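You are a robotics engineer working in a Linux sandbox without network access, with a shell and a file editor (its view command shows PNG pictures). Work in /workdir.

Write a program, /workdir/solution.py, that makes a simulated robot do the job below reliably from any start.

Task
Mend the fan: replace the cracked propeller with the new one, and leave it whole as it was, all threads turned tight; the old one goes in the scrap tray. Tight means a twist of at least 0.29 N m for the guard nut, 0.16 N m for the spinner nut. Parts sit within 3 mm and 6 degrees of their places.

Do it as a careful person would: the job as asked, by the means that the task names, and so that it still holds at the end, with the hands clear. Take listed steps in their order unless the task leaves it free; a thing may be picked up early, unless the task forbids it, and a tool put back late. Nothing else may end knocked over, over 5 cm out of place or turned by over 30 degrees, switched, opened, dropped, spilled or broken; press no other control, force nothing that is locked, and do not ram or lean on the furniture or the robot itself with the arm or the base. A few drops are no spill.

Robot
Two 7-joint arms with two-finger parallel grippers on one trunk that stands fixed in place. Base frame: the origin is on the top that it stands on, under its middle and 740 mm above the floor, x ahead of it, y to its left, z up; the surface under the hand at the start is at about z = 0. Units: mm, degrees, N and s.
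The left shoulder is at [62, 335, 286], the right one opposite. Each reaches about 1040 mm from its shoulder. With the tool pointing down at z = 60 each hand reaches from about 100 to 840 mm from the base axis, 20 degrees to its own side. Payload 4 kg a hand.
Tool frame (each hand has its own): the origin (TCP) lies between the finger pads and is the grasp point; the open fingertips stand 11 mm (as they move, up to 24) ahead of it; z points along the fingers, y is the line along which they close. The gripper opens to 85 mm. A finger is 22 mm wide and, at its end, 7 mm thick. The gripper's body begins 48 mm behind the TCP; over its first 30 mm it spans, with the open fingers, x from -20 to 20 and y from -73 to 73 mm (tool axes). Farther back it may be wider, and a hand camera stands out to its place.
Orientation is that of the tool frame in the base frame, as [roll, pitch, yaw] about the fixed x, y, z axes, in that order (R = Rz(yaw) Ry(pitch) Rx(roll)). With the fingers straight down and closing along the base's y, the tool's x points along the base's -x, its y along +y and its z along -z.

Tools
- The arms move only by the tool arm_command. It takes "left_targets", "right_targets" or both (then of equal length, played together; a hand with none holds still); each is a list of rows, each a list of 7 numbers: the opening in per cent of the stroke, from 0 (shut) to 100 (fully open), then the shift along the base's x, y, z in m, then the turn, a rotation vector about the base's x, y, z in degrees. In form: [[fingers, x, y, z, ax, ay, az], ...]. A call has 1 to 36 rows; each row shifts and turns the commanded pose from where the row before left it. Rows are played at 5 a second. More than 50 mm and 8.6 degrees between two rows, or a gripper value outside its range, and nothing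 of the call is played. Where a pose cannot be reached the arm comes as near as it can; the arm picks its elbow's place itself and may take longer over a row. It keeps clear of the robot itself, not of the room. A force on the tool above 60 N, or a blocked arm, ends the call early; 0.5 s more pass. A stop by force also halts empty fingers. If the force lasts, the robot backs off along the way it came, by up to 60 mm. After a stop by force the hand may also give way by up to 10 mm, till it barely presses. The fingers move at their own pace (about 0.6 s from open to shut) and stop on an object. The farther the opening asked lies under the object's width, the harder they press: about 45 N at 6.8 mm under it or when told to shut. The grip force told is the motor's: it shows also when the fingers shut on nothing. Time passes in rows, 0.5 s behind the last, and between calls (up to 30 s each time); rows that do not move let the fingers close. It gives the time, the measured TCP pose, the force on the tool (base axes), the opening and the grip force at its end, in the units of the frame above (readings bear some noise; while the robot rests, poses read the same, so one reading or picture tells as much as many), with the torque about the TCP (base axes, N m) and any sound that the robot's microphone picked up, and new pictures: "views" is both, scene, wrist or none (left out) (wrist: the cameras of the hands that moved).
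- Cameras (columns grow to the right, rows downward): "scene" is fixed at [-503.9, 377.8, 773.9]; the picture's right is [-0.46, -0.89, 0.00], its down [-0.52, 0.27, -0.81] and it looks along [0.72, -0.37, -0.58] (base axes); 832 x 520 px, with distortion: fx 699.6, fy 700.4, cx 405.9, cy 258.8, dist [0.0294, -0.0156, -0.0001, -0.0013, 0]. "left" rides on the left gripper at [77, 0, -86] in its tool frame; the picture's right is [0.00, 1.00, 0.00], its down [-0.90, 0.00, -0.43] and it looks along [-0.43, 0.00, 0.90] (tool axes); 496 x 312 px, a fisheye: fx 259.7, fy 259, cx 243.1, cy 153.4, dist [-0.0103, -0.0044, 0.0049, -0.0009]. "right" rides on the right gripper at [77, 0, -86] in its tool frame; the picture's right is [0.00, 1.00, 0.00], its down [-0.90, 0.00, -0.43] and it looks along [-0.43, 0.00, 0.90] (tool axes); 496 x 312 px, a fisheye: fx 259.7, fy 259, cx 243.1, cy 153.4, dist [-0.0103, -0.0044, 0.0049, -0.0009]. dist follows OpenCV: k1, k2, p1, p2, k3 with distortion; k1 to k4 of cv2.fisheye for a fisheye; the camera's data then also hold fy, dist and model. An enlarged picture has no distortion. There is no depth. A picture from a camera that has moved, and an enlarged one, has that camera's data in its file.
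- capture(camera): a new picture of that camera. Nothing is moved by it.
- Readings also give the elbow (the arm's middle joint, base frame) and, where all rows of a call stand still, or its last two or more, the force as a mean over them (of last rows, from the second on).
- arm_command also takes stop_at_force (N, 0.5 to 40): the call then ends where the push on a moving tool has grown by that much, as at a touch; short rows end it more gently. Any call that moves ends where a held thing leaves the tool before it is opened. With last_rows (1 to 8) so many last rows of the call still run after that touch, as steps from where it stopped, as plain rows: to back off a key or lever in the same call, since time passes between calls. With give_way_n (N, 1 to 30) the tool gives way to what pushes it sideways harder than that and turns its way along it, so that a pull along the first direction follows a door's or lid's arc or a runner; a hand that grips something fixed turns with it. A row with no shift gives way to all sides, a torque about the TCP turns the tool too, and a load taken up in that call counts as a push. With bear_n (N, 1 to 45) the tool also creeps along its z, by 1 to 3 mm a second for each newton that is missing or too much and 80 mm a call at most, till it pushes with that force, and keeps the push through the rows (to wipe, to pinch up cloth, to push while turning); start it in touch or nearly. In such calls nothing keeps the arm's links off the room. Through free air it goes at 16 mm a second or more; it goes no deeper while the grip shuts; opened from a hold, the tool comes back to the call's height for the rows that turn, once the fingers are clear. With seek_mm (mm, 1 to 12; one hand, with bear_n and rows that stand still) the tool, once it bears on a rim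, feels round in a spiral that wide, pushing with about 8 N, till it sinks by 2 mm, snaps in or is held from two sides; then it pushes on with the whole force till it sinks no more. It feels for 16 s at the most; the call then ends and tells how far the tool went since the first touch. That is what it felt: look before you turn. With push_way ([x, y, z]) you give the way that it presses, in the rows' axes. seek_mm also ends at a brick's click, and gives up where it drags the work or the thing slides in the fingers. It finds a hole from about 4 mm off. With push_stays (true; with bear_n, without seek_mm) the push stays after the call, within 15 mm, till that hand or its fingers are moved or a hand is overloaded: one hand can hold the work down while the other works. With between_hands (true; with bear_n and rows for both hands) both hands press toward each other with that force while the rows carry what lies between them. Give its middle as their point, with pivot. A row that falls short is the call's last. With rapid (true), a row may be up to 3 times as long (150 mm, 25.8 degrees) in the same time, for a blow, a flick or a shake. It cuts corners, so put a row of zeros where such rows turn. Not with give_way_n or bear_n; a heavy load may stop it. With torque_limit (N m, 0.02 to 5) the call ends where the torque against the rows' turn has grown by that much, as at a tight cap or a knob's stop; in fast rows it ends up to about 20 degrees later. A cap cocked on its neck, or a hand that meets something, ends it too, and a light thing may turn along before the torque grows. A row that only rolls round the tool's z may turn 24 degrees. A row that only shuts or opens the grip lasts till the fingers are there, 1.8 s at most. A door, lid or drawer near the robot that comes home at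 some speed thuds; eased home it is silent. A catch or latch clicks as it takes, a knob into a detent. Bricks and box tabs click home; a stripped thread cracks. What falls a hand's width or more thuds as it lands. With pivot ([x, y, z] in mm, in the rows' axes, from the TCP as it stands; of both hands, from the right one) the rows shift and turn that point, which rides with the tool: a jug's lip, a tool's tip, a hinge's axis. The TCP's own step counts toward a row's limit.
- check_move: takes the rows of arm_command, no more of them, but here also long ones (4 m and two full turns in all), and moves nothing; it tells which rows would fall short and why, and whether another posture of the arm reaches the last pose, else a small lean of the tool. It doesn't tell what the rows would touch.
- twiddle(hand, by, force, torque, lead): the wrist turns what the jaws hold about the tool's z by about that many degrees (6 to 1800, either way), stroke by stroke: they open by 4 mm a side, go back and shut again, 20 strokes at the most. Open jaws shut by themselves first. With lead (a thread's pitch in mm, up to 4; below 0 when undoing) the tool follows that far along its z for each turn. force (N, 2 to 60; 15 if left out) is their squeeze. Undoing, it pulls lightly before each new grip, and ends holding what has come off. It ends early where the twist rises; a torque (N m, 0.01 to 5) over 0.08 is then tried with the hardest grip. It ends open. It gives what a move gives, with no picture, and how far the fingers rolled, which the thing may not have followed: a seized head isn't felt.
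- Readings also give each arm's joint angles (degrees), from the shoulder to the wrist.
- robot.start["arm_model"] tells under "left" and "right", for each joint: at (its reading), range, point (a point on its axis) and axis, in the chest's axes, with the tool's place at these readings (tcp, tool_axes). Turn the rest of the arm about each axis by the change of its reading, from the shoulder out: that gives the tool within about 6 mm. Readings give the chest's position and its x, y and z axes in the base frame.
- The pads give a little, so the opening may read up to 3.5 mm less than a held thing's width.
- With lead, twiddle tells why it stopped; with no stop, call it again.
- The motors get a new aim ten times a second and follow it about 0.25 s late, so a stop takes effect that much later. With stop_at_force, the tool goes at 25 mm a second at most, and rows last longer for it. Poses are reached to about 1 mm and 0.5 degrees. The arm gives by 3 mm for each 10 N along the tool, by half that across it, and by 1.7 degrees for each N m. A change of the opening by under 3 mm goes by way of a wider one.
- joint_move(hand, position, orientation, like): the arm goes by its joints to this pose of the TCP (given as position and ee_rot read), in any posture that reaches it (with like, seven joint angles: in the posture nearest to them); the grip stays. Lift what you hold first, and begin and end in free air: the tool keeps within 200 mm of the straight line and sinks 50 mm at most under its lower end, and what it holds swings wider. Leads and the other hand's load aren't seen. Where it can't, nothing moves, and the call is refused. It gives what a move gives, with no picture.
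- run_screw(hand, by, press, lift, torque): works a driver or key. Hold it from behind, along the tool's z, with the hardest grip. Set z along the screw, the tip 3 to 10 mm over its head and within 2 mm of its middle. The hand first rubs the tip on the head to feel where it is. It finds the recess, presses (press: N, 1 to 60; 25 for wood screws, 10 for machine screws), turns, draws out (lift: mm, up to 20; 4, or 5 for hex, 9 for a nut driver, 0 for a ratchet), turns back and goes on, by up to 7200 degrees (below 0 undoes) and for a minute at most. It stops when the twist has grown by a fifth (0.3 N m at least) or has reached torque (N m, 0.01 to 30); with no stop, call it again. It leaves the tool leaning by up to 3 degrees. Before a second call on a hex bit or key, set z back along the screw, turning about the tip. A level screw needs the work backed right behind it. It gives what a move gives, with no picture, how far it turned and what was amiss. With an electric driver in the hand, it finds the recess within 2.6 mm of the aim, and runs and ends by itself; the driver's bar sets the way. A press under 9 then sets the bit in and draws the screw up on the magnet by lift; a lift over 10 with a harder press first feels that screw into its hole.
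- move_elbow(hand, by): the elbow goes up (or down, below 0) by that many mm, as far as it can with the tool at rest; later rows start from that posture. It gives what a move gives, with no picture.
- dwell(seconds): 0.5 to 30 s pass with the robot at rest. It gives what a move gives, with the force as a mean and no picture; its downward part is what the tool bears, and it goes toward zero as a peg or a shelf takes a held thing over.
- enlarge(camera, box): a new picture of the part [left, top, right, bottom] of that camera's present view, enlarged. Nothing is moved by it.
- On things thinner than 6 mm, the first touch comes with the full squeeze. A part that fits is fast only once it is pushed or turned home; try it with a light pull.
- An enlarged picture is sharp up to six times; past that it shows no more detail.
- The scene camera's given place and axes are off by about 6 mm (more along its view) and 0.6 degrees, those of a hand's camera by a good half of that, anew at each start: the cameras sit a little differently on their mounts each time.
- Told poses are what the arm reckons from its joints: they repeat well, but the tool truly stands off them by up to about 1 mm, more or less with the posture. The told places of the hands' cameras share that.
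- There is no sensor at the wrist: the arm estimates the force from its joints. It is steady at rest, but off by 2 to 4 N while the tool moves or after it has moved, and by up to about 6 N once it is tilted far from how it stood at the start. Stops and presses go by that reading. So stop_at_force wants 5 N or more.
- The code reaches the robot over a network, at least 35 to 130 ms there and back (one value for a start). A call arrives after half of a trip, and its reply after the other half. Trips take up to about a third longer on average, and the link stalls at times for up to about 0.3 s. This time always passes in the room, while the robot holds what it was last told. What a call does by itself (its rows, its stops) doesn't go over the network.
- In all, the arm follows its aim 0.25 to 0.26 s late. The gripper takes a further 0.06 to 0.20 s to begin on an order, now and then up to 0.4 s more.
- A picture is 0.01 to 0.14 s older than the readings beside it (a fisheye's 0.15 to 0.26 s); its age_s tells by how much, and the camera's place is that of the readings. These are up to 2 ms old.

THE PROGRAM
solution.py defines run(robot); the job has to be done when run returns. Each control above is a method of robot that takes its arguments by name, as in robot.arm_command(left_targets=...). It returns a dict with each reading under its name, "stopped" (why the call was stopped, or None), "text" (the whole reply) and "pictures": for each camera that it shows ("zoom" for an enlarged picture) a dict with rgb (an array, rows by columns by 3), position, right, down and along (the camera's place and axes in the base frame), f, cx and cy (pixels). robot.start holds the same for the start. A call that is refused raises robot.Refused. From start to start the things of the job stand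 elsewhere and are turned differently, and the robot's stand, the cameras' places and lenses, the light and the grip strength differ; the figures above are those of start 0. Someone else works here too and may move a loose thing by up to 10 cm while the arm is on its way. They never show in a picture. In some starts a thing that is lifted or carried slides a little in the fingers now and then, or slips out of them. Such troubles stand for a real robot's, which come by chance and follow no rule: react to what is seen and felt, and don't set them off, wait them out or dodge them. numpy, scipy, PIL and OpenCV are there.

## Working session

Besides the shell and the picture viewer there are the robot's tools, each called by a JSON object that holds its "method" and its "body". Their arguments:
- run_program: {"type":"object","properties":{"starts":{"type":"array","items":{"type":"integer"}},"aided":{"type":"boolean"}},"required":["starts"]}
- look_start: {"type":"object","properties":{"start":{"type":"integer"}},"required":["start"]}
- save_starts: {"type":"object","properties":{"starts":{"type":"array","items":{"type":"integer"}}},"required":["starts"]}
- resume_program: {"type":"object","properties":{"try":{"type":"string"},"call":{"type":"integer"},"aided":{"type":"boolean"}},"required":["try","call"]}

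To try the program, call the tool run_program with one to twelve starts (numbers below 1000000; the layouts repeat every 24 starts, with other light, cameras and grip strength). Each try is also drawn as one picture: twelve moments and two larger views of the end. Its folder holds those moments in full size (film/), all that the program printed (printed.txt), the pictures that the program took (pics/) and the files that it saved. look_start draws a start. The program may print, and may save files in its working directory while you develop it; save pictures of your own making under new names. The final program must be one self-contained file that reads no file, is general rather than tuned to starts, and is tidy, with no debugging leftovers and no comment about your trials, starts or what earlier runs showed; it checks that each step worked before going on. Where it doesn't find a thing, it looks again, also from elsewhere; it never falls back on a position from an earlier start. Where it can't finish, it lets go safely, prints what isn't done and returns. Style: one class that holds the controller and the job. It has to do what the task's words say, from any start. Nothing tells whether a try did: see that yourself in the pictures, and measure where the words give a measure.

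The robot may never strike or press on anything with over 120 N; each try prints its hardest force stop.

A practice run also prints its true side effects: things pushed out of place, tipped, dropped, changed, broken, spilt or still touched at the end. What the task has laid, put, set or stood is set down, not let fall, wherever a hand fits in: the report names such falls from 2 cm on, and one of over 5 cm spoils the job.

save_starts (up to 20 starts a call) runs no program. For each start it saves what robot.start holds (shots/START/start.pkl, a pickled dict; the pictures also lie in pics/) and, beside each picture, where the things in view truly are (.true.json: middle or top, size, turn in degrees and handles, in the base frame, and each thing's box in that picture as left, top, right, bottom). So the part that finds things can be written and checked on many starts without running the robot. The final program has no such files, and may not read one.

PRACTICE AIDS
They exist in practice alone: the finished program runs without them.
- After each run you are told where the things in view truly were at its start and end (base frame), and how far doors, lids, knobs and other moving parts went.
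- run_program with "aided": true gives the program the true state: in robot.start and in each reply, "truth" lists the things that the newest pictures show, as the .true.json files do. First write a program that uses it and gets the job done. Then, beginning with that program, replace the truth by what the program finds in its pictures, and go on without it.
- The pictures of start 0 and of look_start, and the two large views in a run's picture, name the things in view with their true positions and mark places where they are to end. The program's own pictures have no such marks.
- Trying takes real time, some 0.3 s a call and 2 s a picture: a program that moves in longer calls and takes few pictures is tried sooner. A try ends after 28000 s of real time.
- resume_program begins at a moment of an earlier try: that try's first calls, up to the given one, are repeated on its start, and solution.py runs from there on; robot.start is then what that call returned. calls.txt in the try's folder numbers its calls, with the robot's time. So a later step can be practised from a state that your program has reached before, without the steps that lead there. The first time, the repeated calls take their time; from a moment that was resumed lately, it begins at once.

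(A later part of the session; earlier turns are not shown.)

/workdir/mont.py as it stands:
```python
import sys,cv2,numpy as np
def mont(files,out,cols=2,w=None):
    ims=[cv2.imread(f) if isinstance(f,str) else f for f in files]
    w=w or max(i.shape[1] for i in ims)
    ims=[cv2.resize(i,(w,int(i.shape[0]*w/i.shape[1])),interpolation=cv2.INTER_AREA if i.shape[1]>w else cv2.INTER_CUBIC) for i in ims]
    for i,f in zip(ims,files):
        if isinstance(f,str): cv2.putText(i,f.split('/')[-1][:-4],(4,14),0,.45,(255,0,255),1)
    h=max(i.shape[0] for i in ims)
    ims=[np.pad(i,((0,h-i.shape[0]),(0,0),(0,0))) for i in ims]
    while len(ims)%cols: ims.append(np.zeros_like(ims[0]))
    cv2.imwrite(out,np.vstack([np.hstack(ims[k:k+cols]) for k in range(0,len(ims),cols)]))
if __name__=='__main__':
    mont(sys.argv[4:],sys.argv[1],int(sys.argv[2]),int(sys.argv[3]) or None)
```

```bash
cd /workdir; ls; cat devlib.py; cat mk.sh; ls runs
```

```text
devlib.py
mk.sh
mont.py
pics
runs
shots
solution.py
start0
v
import numpy as np, cv2, pickle
from scipy.spatial.transform import Rotation as Rot
np.set_printoptions(precision=2,suppress=True,linewidth=200)
def down(yaw,tilt=0,side=0):
    """fingers down, tool x (camera side) at azimuth yaw; tilt about tool y"""
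    return Rot.from_euler('z',yaw,degrees=True)*Rot.from_euler('x',180,degrees=True)*Rot.from_euler('y',tilt,degrees=True)*Rot.from_euler('x',side,degrees=True)
def project(pic,P):
    P=np.atleast_2d(np.asarray(P,float))-np.asarray(pic['position'])
    x,y,z=P@np.asarray(pic['right']),P@np.asarray(pic['down']),P@np.asarray(pic['along'])
    a,b=x/z,y/z
    m=pic.get('model')
    if m=='fisheye':
        r=np.hypot(x,y)+1e-9;t=np.arctan2(r,z);k=pic['dist'];td=t*(1+k[0]*t**2+k[1]*t**4+k[2]*t**6+k[3]*t**8)
        a,b=x/r*td,y/r*td
    elif m=='radial':
        k=pic['dist'];r2=a*a+b*b;s=1+k[0]*r2+k[1]*r2*r2+k[4]*r2**3
        a,b=a*s+2*k[2]*a*b+k[3]*(r2+2*a*a),b*s+k[2]*(r2+2*b*b)+2*k[3]*a*b
    return np.stack([pic['f']*a+pic['cx'],pic.get('fy',pic['f'])*b+pic['cy']],1)
class D:
    def __init__(s,robot):
        s.r=robot;s.last=dict(robot.start);s.g={}
        for h in('left','right'):
            s.g[h]=100 if s.last[h+'_finger_force']<3 and s.last[h+'_gripper_width']>84 else (0 if s.last[h+'_finger_force']>3 else s.last[h+'_gripper_width']/.85)
        s.n=0;s.full={}
    def call(s,name,**k):
        r=getattr(s.r,name)(**k);s.n+=1
        s.last.update({a:b for a,b in r.items() if a.startswith(('left_','right_','time'))})
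        for c,p in (r.get('pictures') or {}).items():
            if c!='zoom': s.full[c]=p
        return r
    def p(s,h): return np.array(s.last[h+'_position'],float)
    def R(s,h): return Rot.from_euler('xyz',s.last[h+'_ee_rot'],degrees=True)
    def show(s,h,r,tag=''):
        L=s.last
        extra=[l for l in r['text'].split('\n') if not l.startswith(('stop','left_','right_','chest','time_s','left joints allow','right joints allow'))]
        print(f"[{s.n}] {tag} t={L['time_s']} {h} p={L[h+'_position']} r={L[h+'_ee_rot']} F={L[h+'_wrist_force']} T={L[h+'_wrist_torque']} w={L[h+'_gripper_width']} ff={L[h+'_finger_force']} stop={str(r.get('stopped'))[:110]}",extra)
    def rows(s,h,p=None,R=None,g=None,step=40,turn=8,yawdir=None):
        p0,R0=s.p(h),s.R(h)
        d=np.zeros(3) if p is None else np.asarray(p,float)-p0
        rv=np.zeros(3) if R is None else (R*R0.inv()).as_rotvec(degrees=True)
        if yawdir and rv[2]*yawdir<0:
            a=np.linalg.norm(rv);rv=rv/a*(a-360)
        n=max(1,int(np.ceil(max(np.linalg.norm(d)/step,np.linalg.norm(rv)/turn))))
        if g is not None: s.g[h]=g
        return [[float(s.g[h]),*map(float,d/n/1000),*map(float,rv/n)]]*n
    def move(s,h,p=None,R=None,g=None,step=40,turn=8,tag='move',yawdir=None,hold=0,**k):
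        rows=s.rows(h,p,R,g,step,turn,yawdir)+[[float(s.g[h]),0,0,0,0,0,0]]*hold
        for i in range(0,len(rows),36):
            r=s.call('arm_command',**{h+'_targets':rows[i:i+36]},**k)
            if r['stopped']:break
        s.show(h,r,tag);return r
    def rel(s,h,d,g=None,step=40,rv=(0,0,0),turn=8,tag='rel',hold=0,**k):
        d=np.asarray(d,float);rv=np.asarray(rv,float)
        n=max(1,int(np.ceil(max(np.linalg.norm(d)/step,np.linalg.norm(rv)/turn))))
        if g is not None:s.g[h]=g
        rows=[[float(s.g[h]),*map(float,d/n/1000),*map(float,rv/n)]]*n+[[float(s.g[h]),0,0,0,0,0,0]]*hold
        for i in range(0,len(rows),36):
            r=s.call('arm_command',**{h+'_targets':rows[i:i+36]},**k)
            if r['stopped']:break
        s.show(h,r,tag);return r
    def grip(s,h,g,n=2,tag='grip'):
        s.g[h]=g
        r=s.call('arm_command',**{h+'_targets':[[float(g),0,0,0,0,0,0]]*n});s.show(h,r,tag);return r
    def jm(s,h,p,R,like=None):
        k={} if like is None else dict(like=list(map(float,like)))
        r=s.call('joint_move',hand=h,position=list(map(float,p)),orientation=list(map(float,R.as_euler('xyz',degrees=True))),**k);s.show(h,r,'jm');print('   q',s.last[h+'_joint angles']);return r
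    def cap(s,c): return s.call('capture',camera=c)['pictures'][c]
    def cam(s,h):
        p=dict(s.full.get(h) or s.r.start['pictures'][h]) if False else dict(f=259.7,fy=259.,cx=243.1,cy=153.4,dist=[0,0,0,0],model='fisheye')
        if h in s.full: p.update({k:s.full[h][k] for k in('f','fy','cx','cy','dist')})
        R=s.R(h)
        p.update(position=s.p(h)+R.apply([77,0,-86]),right=R.apply([0,1,0]),down=R.apply([-.903,0,-.429]),along=R.apply([-.429,0,.903]))
        return p
    def zoom(s,c,P,rad):
        pic=s.cam(c) if c!='scene' else s.full['scene']
        u=project(pic,P)[0];w=rad/np.linalg.norm(np.asarray(P)-pic['position'])*pic['f']
        W,H=(496,312) if c!='scene' else (832,520)
        box=[max(0,u[0]-w*1.59),max(0,u[1]-w),min(W,u[0]+w*1.59),min(H,u[1]+w)]
        r=s.call('enlarge',camera=c,box=[int(round(b)) for b in box]);print(f'[{s.n}] zoom',c,np.round(box),r['text'][-80:]);return r['pictures']['zoom']
    def turnto(s,h,p,yaw):
        """signed base-z turn that gets to yaw at p with joint 7 in range"""
        b=np.array([60,330 if h=='left' else -330]);az=lambda q:np.degrees(np.arctan2(*(np.asarray(q)[:2]-b)[::-1]))
        x=s.R(h).apply([1,0,0]);y0=np.degrees(np.arctan2(x[1],x[0]))
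        w=lambda a:(a+180)%360-180
        sg=1 if h=='right' else -1
        r0=sg*s.last[h+'_joint angles'][6];r1=w(yaw-az(p))
        est=r1-r0+w(az(p)-az(s.p(h)))
        return est+w(yaw-y0-est)
    def go(s,h,p,yaw,tilt=0,side=0,g=None,step=40,tag='go',check=False,**k):
        dz=s.turnto(h,p,yaw);p0,R0=s.p(h),s.R(h);R1=down(yaw,tilt,side)
        rest=(R0.inv()*Rot.from_euler('z',-dz,degrees=True)*R1).as_rotvec(degrees=True)
        dp=np.asarray(p,float)-p0
        n=max(1,int(np.ceil(max(np.linalg.norm(dp)/step,(abs(dz)+np.linalg.norm(rest))/8))))
        if g is not None and not check:s.g[h]=g
        rows=[];prev=R0
        for i in range(1,n+1):
            R=Rot.from_euler('z',dz*i/n,degrees=True)*R0*Rot.from_rotvec(rest*i/n,degrees=True)
            rows.append([float(s.g[h]),*map(float,dp/n/1000),*map(float,(R*prev.inv()).as_rotvec(degrees=True))]);prev=R
        if check: return rows
        for i in range(0,len(rows),36):
            r=s.call('arm_command',**{h+'_targets':rows[i:i+36]},**k)
            if r['stopped']:break
        s.show(h,r,tag);print('     q',s.last[h+'_joint angles'],s.last[h+'_elbow']);return r
    def truth(s,c,names=None):
        r=s.call('capture',camera=c)
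        T=r.get('truth');T=T['things'] if isinstance(T,dict) else T
        for t in T or []:
            if names is None or any(n in t['name'] for n in names): print('     *',t['name'],t.get('centre'),'yaw',t.get('yaw'),'tilt',t.get('tilt'),t.get('foot_top_z'))
        return T
    def settle(s,h,p,R,tol=.2,rtol=.12,n=8):
        for i in range(n):
            e=np.asarray(p,float)-s.p(h);rv=(R*s.R(h).inv()).as_rotvec(degrees=True)
            if np.linalg.norm(e[:2])<tol and abs(e[2])<3*tol and np.linalg.norm(rv)<rtol*1.5:break
            k=1 if i==0 else .7
            m=max(1,int(np.ceil(np.linalg.norm(e)/10)))
            r=s.call('arm_command',**{h+'_targets':[[float(s.g[h]),*map(float,k*e/1000/m),*map(float,k*rv/m)]]*m})
        print('   settle',i,np.asarray(p)-s.p(h),(R*s.R(h).inv()).as_rotvec(degrees=True))
    def pins(s,c):
        T=s.call('capture',camera=c).get('truth');T=T['things'] if isinstance(T,dict) else T
        T=[t for t in T if 'pin' in t['name'] or 'dome' in t['name']]
        print('      ',' | '.join(f"{t['name'][:3]} {[int(v) for v in t['centre']]} {t['yaw']:.0f} t{t['tilt']}" for t in T));return T
#!/bin/bash
# builds a trial solution.py from devlib + the script on stdin
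cat devlib.py - > solution.py
003_start10
004_start0
005_start0
006_start0
007_start0
008_start0
009_start0
010_start0
011_start0
012_start0
```

View /workdir/start0/pics/000_scene.png

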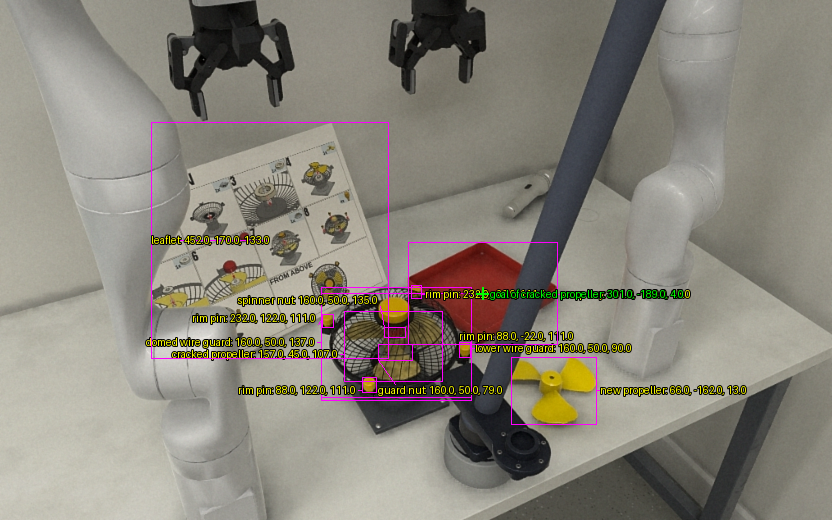

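```bash
cd /workdir; ls v; for r in runs/*; do echo $r $(ls $r/pics | wc -l); done; cat runs/012_start0/printed.txt | cut -c1-260 | head -80
```

```text
a.png
sc0.png
sc1.png
sc2.png
sc3.png
runs/003_start10 20
runs/004_start0 20
runs/005_start0 14
runs/006_start0 18
runs/007_start0 40
runs/008_start0 20
runs/009_start0 24
runs/010_start0 34
runs/011_start0 38
runs/012_start0 16
OFFSET [0, 0]
   settle 7 [-0.1  0.6  0.3] [0. 0. 0.]
[9] rel t=88.0 left p=[160.0, 50.5, 192.1] r=[-179.9, -0.3, -69.9] F=[0.6, 0.3, -1.7] T=[-0.24, 0.18, 0.15] w=41.2 ff=44.8 stop=None []
       dom [160, 50, 150] -90 t0 | spi [160, 50, 135] -90 t0 | rim [233, -22, 124] -90 t0 | rim [233, 123, 124] -89 t0 | rim [88, 122, 124] -89 t0 | rim [89, -22, 124] -88 t0
[11] rel t=89.1 left p=[160.1, 50.3, 190.6] r=[-179.9, -0.3, -69.9] F=[1.2, 0.8, -2.2] T=[-0.35, 0.3, 0.18] w=41.2 ff=45.1 stop=None []
       dom [160, 50, 148] -90 t0 | spi [160, 50, 135] -90 t0 | rim [233, -22, 123] -90 t0 | rim [233, 123, 122] -89 t0 | rim [88, 122, 122] -89 t0 | rim [89, -22, 122] -88 t0
[13] rel t=90.1 left p=[160.1, 49.9, 188.4] r=[-179.9, -0.3, -69.9] F=[1.6, 0.7, -1.3] T=[-0.35, 0.33, 0.17] w=41.2 ff=44.7 stop=None []
       dom [160, 50, 146] -90 t0 | spi [160, 50, 135] -90 t0 | rim [233, -22, 121] -87 t4 | rim [232, 124, 121] 4 t6 | rim [88, 122, 121] -91 t1 | rim [89, -23, 121] -119 t7
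[15] rel t=91.2 left p=[160.4, 49.7, 186.3] r=[-179.9, -0.3, -69.9] F=[1.6, 0.7, -1.7] T=[-0.33, 0.3, 0.19] w=41.2 ff=44.7 stop=None []
       dom [160, 50, 144] -90 t0 | spi [160, 50, 135] -90 t0 | rim [233, -22, 121] -87 t5 | rim [232, 123, 121] 4 t4 | rim [88, 122, 121] -91 t4 | rim [90, -23, 120] -119 t12
[17] rel t=92.2 left p=[160.4, 49.7, 184.7] r=[-179.9, -0.3, -69.9] F=[1.5, 0.4, -1.7] T=[-0.29, 0.27, 0.16] w=41.2 ff=45.2 stop=None []
       dom [160, 50, 142] -90 t0 | spi [160, 50, 135] -90 t0 | rim [235, -22, 120] -88 t11 | rim [233, 123, 121] 4 t3 | rim [89, 121, 121] -91 t8 | rim [91, -23, 120] -118 t14
[19] rel t=93.2 left p=[160.1, 50.2, 182.3] r=[-179.9, -0.3, -69.9] F=[1.2, 0.4, -1.9] T=[-0.26, 0.25, 0.21] w=41.2 ff=44.7 stop=None []
       dom [160, 50, 140] -90 t0 | spi [160, 50, 135] -90 t0 | rim [236, -21, 120] -87 t19 | rim [233, 123, 121] 4 t3 | rim [89, 121, 121] -91 t8 | rim [93, -23, 120] -117 t21
[21] rel t=94.2 left p=[160.1, 49.8, 180.8] r=[180.0, -0.3, -70.0] F=[1.0, 0.4, -2.0] T=[-0.21, 0.31, 0.13] w=41.2 ff=44.5 stop=None []
       dom [160, 50, 138] -90 t0 | spi [160, 50, 135] -90 t0 | rim [237, -21, 120] -87 t20 | rim [233, 123, 121] 4 t3 | rim [89, 121, 121] -91 t9 | rim [93, -23, 120] -113 t22
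[23] rel t=95.3 left p=[159.8, 49.8, 179.1] r=[-179.9, -0.1, -70.1] F=[1.6, 0.6, -0.5] T=[-0.24, 0.42, 0.1] w=41.2 ff=45.1 stop=None ['heard: thud']
       dom [160, 50, 137] -90 t0 | spi [160, 50, 135] -90 t0 | rim [255, 3, 10] 43 t88 | rim [233, 123, 121] 4 t3 | rim [89, 121, 121] -91 t9 | rim [108, -51, 15] 158 t130
```

```bash
cd /workdir; python3 - <<'E'
import json
d=json.load(open('shots/0/pics/000_scene.true.json')) if __import__('os').path.exists('shots/0/pics/000_scene.true.json') else None
print(json.dumps(d)[:5000])
E
ls shots/0 shots/0/pics; ls runs/003_start10/pics runs/004_start0/pics runs/005_start0/pics
```

```text
{"time_s": 0.0, "things": [{"name": "lower wire guard", "centre": [160.0, 50.0, 90.0], "size": [184.0, 184.0, 40.0], "yaw": -90.0, "tilt": 0, "foot_top_z": [70.0, 110.0], "box": [321, 293, 471, 400]}, {"name": "new propeller", "centre": [66.0, -162.0, 13.0], "size": [134.0, 140.0, 26.0], "yaw": 22.0, "tilt": 0, "foot_top_z": [0.0, 26.0], "box": [511, 357, 596, 424]}, {"name": "domed wire guard", "centre": [160.0, 50.0, 137.0], "size": [184.0, 184.0, 65.0], "yaw": -90.0, "tilt": 0, "foot_top_z": [104.0, 169.0], "box": [321, 287, 471, 397]}, {"name": "guard nut", "centre": [160.0, 50.0, 79.0], "size": [48.0, 46.0, 12.0], "yaw": -90.0, "tilt": 0, "foot_top_z": [73.0, 85.0], "box": [378, 344, 412, 360]}, {"name": "spinner nut", "centre": [160.0, 50.0, 135.0], "size": [30.0, 30.0, 18.0], "yaw": -90.0, "tilt": 0, "foot_top_z": [125.0, 144.0], "box": [384, 327, 405, 337]}, {"name": "rim pin", "centre": [232.0, -22.0, 111.0], "size": [16.0, 16.0, 27.0], "yaw": -90.0, "tilt": 0, "foot_top_z": [97.0, 124.0], "box": [411, 285, 421, 298]}, {"name": "rim pin", "centre": [232.0, 122.0, 111.0], "size": [16.0, 16.0, 27.0], "yaw": -90.0, "tilt": 0, "foot_top_z":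 [97.0, 124.0], "box": [322, 314, 333, 327]}, {"name": "rim pin", "centre": [88.0, 122.0, 111.0], "size": [16.0, 16.0, 27.0], "yaw": -90.0, "tilt": 0, "foot_top_z": [97.0, 124.0], "box": [362, 377, 376, 392]}, {"name": "rim pin", "centre": [88.0, -22.0, 111.0], "size": [16.0, 16.0, 27.0], "yaw": -90.0, "tilt": 0, "foot_top_z": [97.0, 124.0], "box": [459, 342, 470, 357]}, {"name": "cracked propeller", "centre": [157.0, 45.0, 107.0], "size": [134.0, 140.0, 26.0], "yaw": -90.0, "tilt": 0, "foot_top_z": [94.0, 120.0], "box": [344, 311, 442, 381]}, {"name": "scrap", "top": [301.0, -189.0, 4.0], "size": [184.0, 184.0], "yaw": -78.0}, {"name": "leaflet", "centre": [452.0, 170.0, 133.0], "size": [420.0, 193.0, 265.0], "yaw": -78.0, "tilt": 0, "foot_top_z": [0.0, 265.0], "box": [151, 122, 388, 358]}, {"name": "scrap tray", "centre": [301.0, -189.0, 15.0], "size": [190.0, 190.0, 30.0], "yaw": -78.0, "tilt": 0, "foot_top_z": [0.0, 30.0], "box": [408, 242, 557, 344]}]}
shots/0:
pics
start.pkl

shots/0/pics:
000_left.json
000_left.png
000_left.true.json
000_right.json
000_right.png
000_right.true.json
000_scene.json
000_scene.png
000_scene.true.json
runs/003_start10/pics:
000_left.json
000_left.png
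000_right.json
000_right.png
000_scene.json
000_scene.png
001_zoom.json
001_zoom.png
002_zoom.json
002_zoom.png
003_zoom.json
003_zoom.png
004_zoom.json
004_zoom.png
005_zoom.json
005_zoom.png
006_zoom.json
006_zoom.png
007_zoom.json
007_zoom.png

runs/004_start0/pics:
000_left.json
000_left.png
000_right.json
000_right.png
000_scene.json
000_scene.png
002_left.json
002_left.png
005_left.json
005_left.png
006_zoom.json
006_zoom.png
008_left.json
008_left.png
009_zoom.json
009_zoom.png
011_left.json
011_left.png
012_zoom.json
012_zoom.png

runs/005_start0/pics:
000_left.json
000_left.png
000_right.json
000_right.png
000_scene.json
000_scene.png
004_left.json
004_left.png
057_zoom.json
057_zoom.png
059_zoom.json
059_zoom.png
066_right.json
066_right.png
```

```bash
cd /workdir; python3 mont.py v/a.png 3 560 runs/003_start10/pics/00[1-7]_zoom.png; python3 mont.py v/b.png 4 420 runs/012_start0/pics/*zoom.png runs/011_start0/pics/*zoom.png; ls runs/012_start0/pics runs/011_start0/pics | grep png
```

```text
200_zoom.png
206_right.png
208_right.png
210_right.png
213_zoom.png
215_zoom.png
219_right.png
221_right.png
222_zoom.png
224_right.png
227_right.png
235_right.png
244_left.png
250_left.png
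260_left.png
263_left.png
264_scene.png
265_zoom.png
283_left.png
092_left.png
095_left.png
097_left.png
099_left.png
101_left.png
103_left.png
106_left.png
108_left.png[ WARN:0@0.009] global loadsave.cpp:275 findDecoder imread_('runs/012_start0/pics/*zoom.png'): can't open/read file: check file path/integrity
Traceback (most recent call last):
  File "/workdir/mont.py", line 13, in <module>
    mont(sys.argv[4:],sys.argv[1],int(sys.argv[2]),int(sys.argv[3]) or None)
    ~~~~^^^^^^^^^^^^^^^^^^^^^^^^^^^^^^^^^^^^^^^^^^^^^^^^^^^^^^^^^^^^^^^^^^^^
  File "/workdir/mont.py", line 5, in mont
    ims=[cv2.resize(i,(w,int(i.shape[0]*w/i.shape[1])),interpolation=cv2.INTER_AREA if i.shape[1]>w else cv2.INTER_CUBIC) for i in ims]
                             ^^^^^^^
AttributeError: 'NoneType' object has no attribute 'shape'
```

View /workdir/v/a.png

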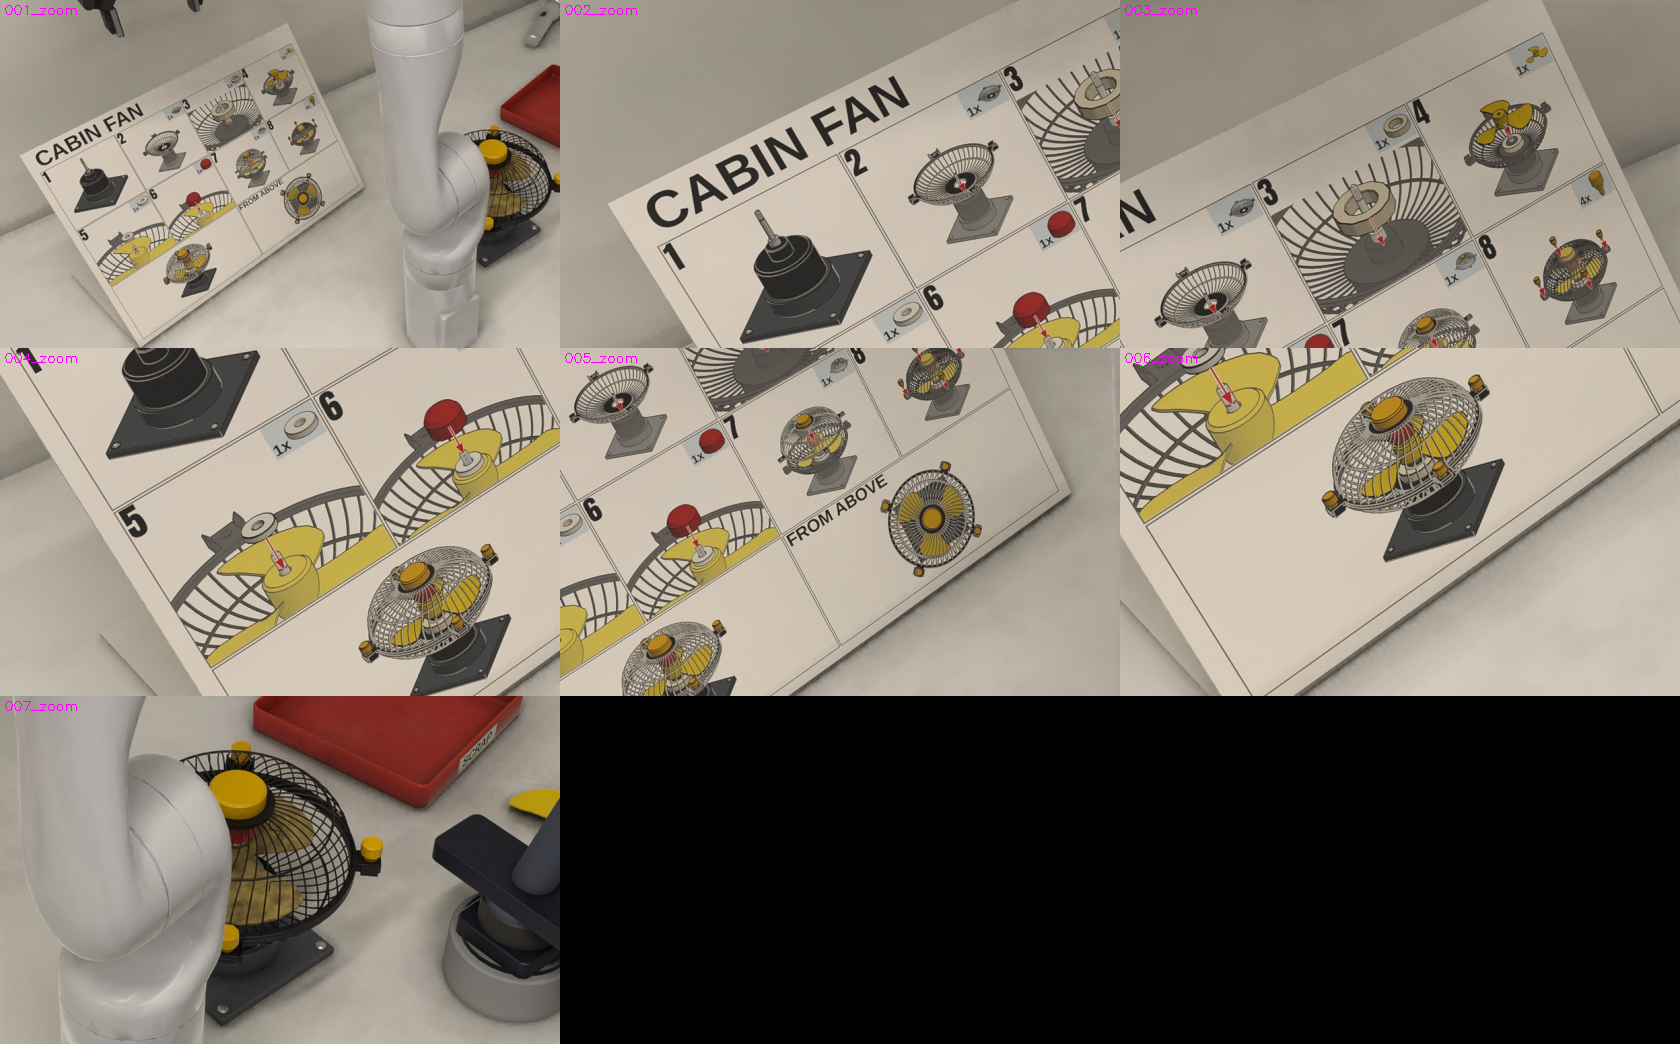

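View /workdir/v/b.png

```text
The path /workdir/v/b.png does not exist. Please provide a valid path.
```

```bash
cd /workdir; ls runs/006_start0/pics runs/007_start0/pics runs/008_start0/pics | grep png; python3 mont.py v/b.png 5 390 runs/006_start0/pics/*zoom.png runs/007_start0/pics/*zoom.png runs/008_start0/pics/*zoom.png runs/011_start0/pics/*zoom.png
```

```text
000_left.png
000_right.png
000_scene.png
013_zoom.png
016_zoom.png
027_zoom.png
028_zoom.png
029_scene.png
030_zoom.png
000_left.png
000_right.png
000_scene.png
020_left.png
022_left.png
023_zoom.png
032_left.png
034_left.png
035_zoom.png
044_left.png
046_left.png
047_zoom.png
056_left.png
058_left.png
059_zoom.png
064_left.png
078_left.png
080_left.png
081_scene.png
082_zoom.png
087_left.png
089_left.png
093_left.png
094_zoom.png
098_right.png
099_zoom.png
101_zoom.png
104_right.png
110_right.png
121_right.png
```

View /workdir/v/b.png

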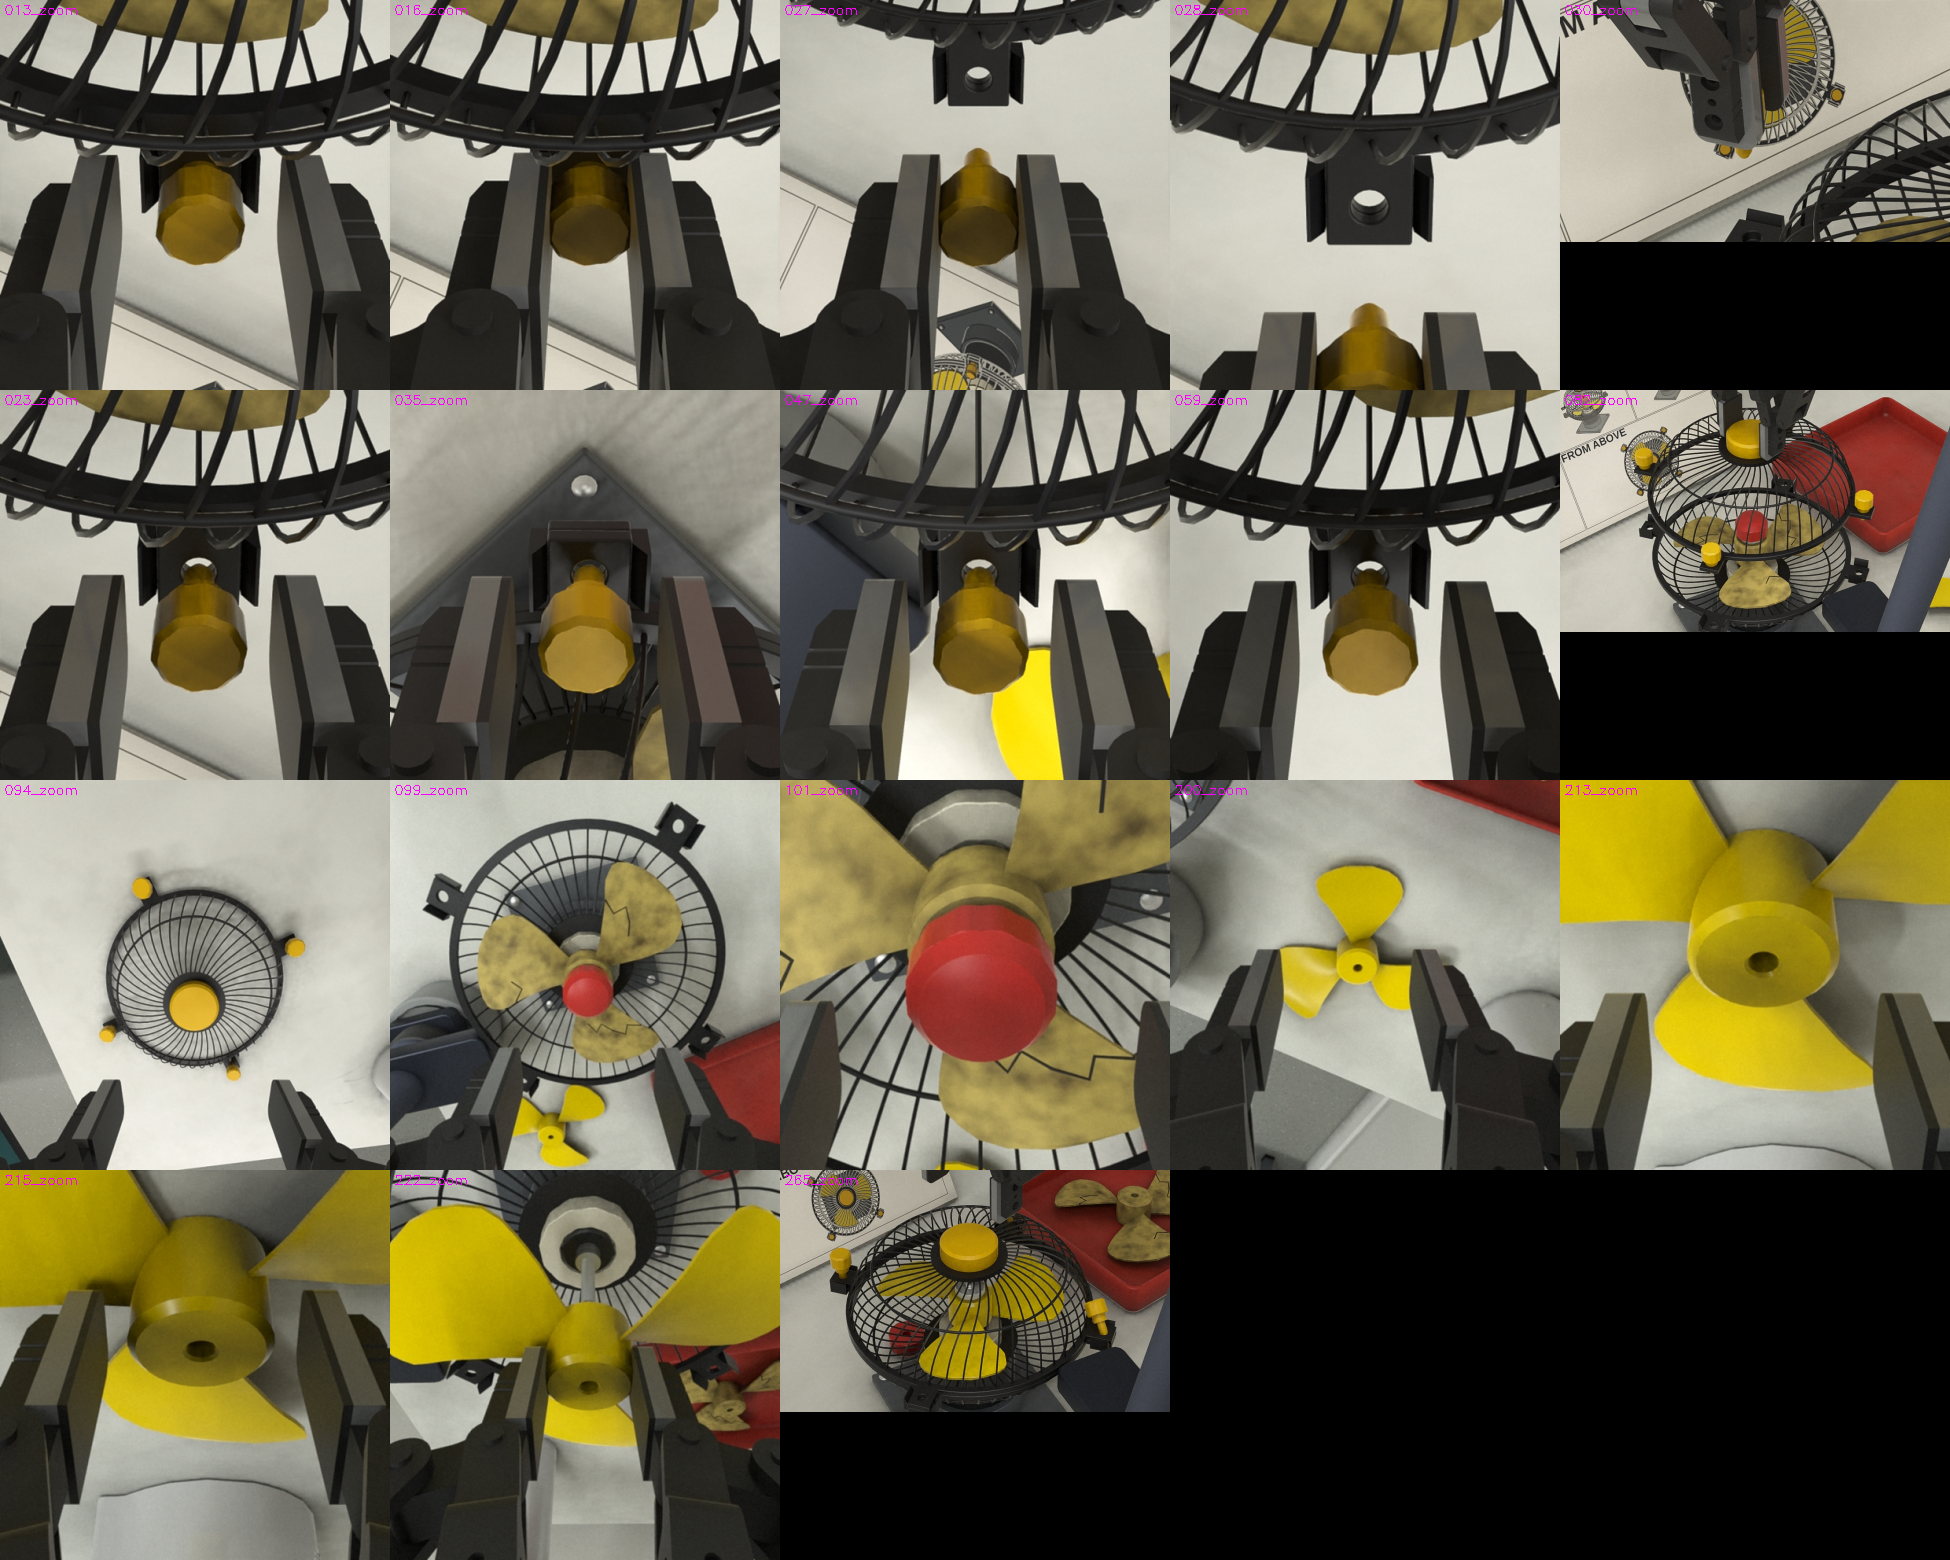

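```bash
cd /workdir; python3 - <<'E'
import cv2,numpy as np
fs=['runs/006_start0/pics/028_zoom.png','runs/007_start0/pics/023_zoom.png','runs/007_start0/pics/047_zoom.png']
ims=[]
for f in fs:
    im=cv2.imread(f)[120:400,130:380].astype(np.float32)/255
    ims.append(cv2.resize((im**0.5*255).astype(np.uint8),None,fx=2.6,fy=2.6,interpolation=cv2.INTER_CUBIC))
cv2.imwrite('v/a.png',np.hstack(ims))
E
cat runs/006_start0/pics/028_zoom.json; echo; cat runs/007_start0/pics/023_zoom.json; echo; cut -c1-250 runs/006_start0/printed.txt
```

```text
{"position": [177.3, 68.4, 268.3], "right": [-0.7051, 0.7091, -0.0022], "down": [0.6393, 0.637, 0.4307], "along": [0.3069, 0.3023, -0.9025], "f": 1252.5, "cx": 245.6, "cy": 252.2, "age_s": 0.16}
{"position": [178.2, 68.7, 233.3], "right": [-0.71, 0.7042, -0.001], "down": [0.6371, 0.6428, 0.4252], "along": [0.3002, 0.3013, -0.9051], "f": 982.6, "cx": 246.3, "cy": 119.8, "age_s": 0.173}
[1] go t=3.4 left p=[330.0, 180.3, 422.3] r=[-179.8, -0.1, -69.9] F=[0.7, 0.9, 0.2] T=[-0.22, -0.01, 0.09] w=85.2 ff=0.2 stop=None ["left joints allow a turn about the tool's z of: [130.0, -210.0]"]
     q [21.4, -0.6, -7.4, 86.0, 0.1, 94.4, 41.1] [57.1, 336.9, 706.9]
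[2] go t=5.7 left p=[231.5, 122.0, 259.9] r=[179.5, 0.3, -135.4] F=[0.9, 0.2, -0.3] T=[-0.12, 0.13, 0.04] w=30.0 ff=0.0 stop=None ["left joints allow a turn about the tool's z of: [90.0, -260.0]"]
     q [32.4, -1.0, -17.7, 116.8, -0.1, 64.7, 85.4] [55.1, 340.0, 706.1]
[0, 0, 300] left hand would fall short: row 1, 2 (row 1: the arm would meet the robot's body; short by 23.0 mm and 0.0 degrees; no clear posture reaches the last pose from here; it does with the tool turned by [-11.0, 11.0, 0.0] degrees about the bas
[0, 0, 140] left hand would fall short: row 1, 2 (row 1: the arm would meet the robot's body; short by 23.0 mm and 0.0 degrees; no clear posture reaches the last pose from here)
[40, 0, 140] left hand would fall short: row 2 (row 2: the arm would meet the robot's body; short by 19.0 mm and 0.0 degrees; no clear posture reaches the last pose from here; it does with the tool turned by [-11.0, 11.0, 0.0] degrees about the base 
[60, 0, 120] every row is in reach
[-60, 0, 500] left hand would fall short: row 1, 2 (row 1: the arm would meet the robot's body; short by 86.0 mm and 0.0 degrees; no clear posture reaches the last pose from here)
[-100, 0, 700] left hand would fall short: row 1, 2 (row 1: the arm would meet the robot's body; short by 135.0 mm and 0.0 degrees; no clear posture reaches the last pose from here)
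[100, 0, 400] every row is in reach
[3] go t=7.3 left p=[232.7, 122.2, 165.8] r=[-179.6, -0.4, -134.6] F=[1.3, 0.6, 0.3] T=[-0.19, 0.19, 0.08] w=30.0 ff=0.0 stop=None ["left joints allow a turn about the tool's z of: [100.0, -260.0]"]
     q [33.2, 7.9, -18.2, 128.9, 3.1, 43.1, 81.2] [110.0, 304.1, 702.9]
[4] go t=9.1 left p=[231.3, 121.5, 136.8] r=[-179.9, 0.1, -135.1] F=[1.6, 1.3, -0.6] T=[-0.46, 0.17, 0.24] w=30.0 ff=0.0 stop=None ["left joints allow a turn about the tool's z of: [190.0, -320.0]"]
     q [35.0, 12.2, -17.9, 131.7, 6.4, 36.8, 77.6] [134.9, 285.0, 698.0]
[5] zoom left [176. 154. 310. 238.] 3.48 times; it has an f, cx and cy of its own
[6] grip t=10.9 left p=[231.3, 121.6, 136.6] r=[-179.8, 0.1, -135.1] F=[1.1, 1.4, -0.7] T=[-0.45, 0.09, 0.24] w=15.6 ff=44.8 stop=None ["left joints allow a turn about the tool's z of: [190.0, -320.0]"]
[7] zoom left [176. 154. 310. 238.] 3.48 times; it has an f, cx and cy of its own
[8] rel t=12.1 left p=[231.2, 121.6, 136.7] r=[-179.8, 0.0, -135.1] F=[1.6, 0.5, -7.3] T=[-0.48, 0.11, 0.26] w=15.6 ff=44.8 stop=None ["left joints allow a turn about the tool's z of: [190.0, -320.0]"]
[9] rel t=13.3 left p=[231.3, 121.8, 138.6] r=[-179.8, 0.0, -135.1] F=[1.8, 0.9, -8.9] T=[-0.49, 0.15, 0.27] w=15.6 ff=44.6 stop=None ["left joints allow a turn about the tool's z of: [190.0, -320.0]"]
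[10] rel t=14.4 left p=[231.5, 121.5, 142.1] r=[-179.8, 0.1, -135.1] F=[1.5, 1.4, -4.7] T=[-0.48, 0.16, 0.25] w=15.6 ff=44.7 stop=None ["left joints allow a turn about the tool's z of: [190.0, -320.0]"]
[11] rel t=15.6 left p=[231.5, 121.7, 145.0] r=[-179.8, 0.1, -135.1] F=[1.3, 1.0, -2.6] T=[-0.47, 0.15, 0.19] w=15.6 ff=44.8 stop=None ["left joints allow a turn about the tool's z of: [190.0, -270.0]", 'heard: pop']
[12] rel t=16.8 left p=[231.6, 121.5, 146.8] r=[-179.8, 0.1, -135.1] F=[1.0, 0.5, -2.1] T=[-0.4, 0.12, 0.17] w=15.6 ff=44.8 stop=None ["left joints allow a turn about the tool's z of: [190.0, -270.0]"]
[13] rel t=17.9 left p=[231.5, 121.8, 148.9] r=[-179.8, 0.1, -135.1] F=[1.7, 0.2, -1.7] T=[-0.34, 0.26, 0.19] w=15.6 ff=45.1 stop=None ["left joints allow a turn about the tool's z of: [190.0, -270.0]"]
[14] rel t=19.1 left p=[231.5, 121.8, 150.7] r=[-179.8, 0.1, -135.1] F=[1.1, 0.3, -1.7] T=[-0.29, 0.09, 0.27] w=15.6 ff=44.3 stop=None ["left joints allow a turn about the tool's z of: [190.0, -270.0]"]
[15] rel t=20.3 left p=[231.5, 121.5, 152.8] r=[-179.8, 0.1, -135.1] F=[1.8, 0.3, -1.5] T=[-0.34, 0.18, 0.25] w=15.6 ff=44.6 stop=None ["left joints allow a turn about the tool's z of: [190.0, -270.0]"]
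[16] rel t=21.4 left p=[231.7, 121.7, 182.6] r=[-179.8, 0.1, -135.1] F=[1.7, 0.0, -1.3] T=[-0.21, 0.33, 0.1] w=15.6 ff=44.8 stop=None ["left joints allow a turn about the tool's z of: [100.0, -260.0]"]
[17] zoom left [176. 153. 311. 238.] 3.45 times; it has an f, cx and cy of its own
[18] zoom left [193. 121. 294. 184.] 4.82 times; it has an f, cx and cy of its own
[20] zoom scene [284. 270. 373. 326.] 9.27 times; it has an f, cx and cy of its own
```

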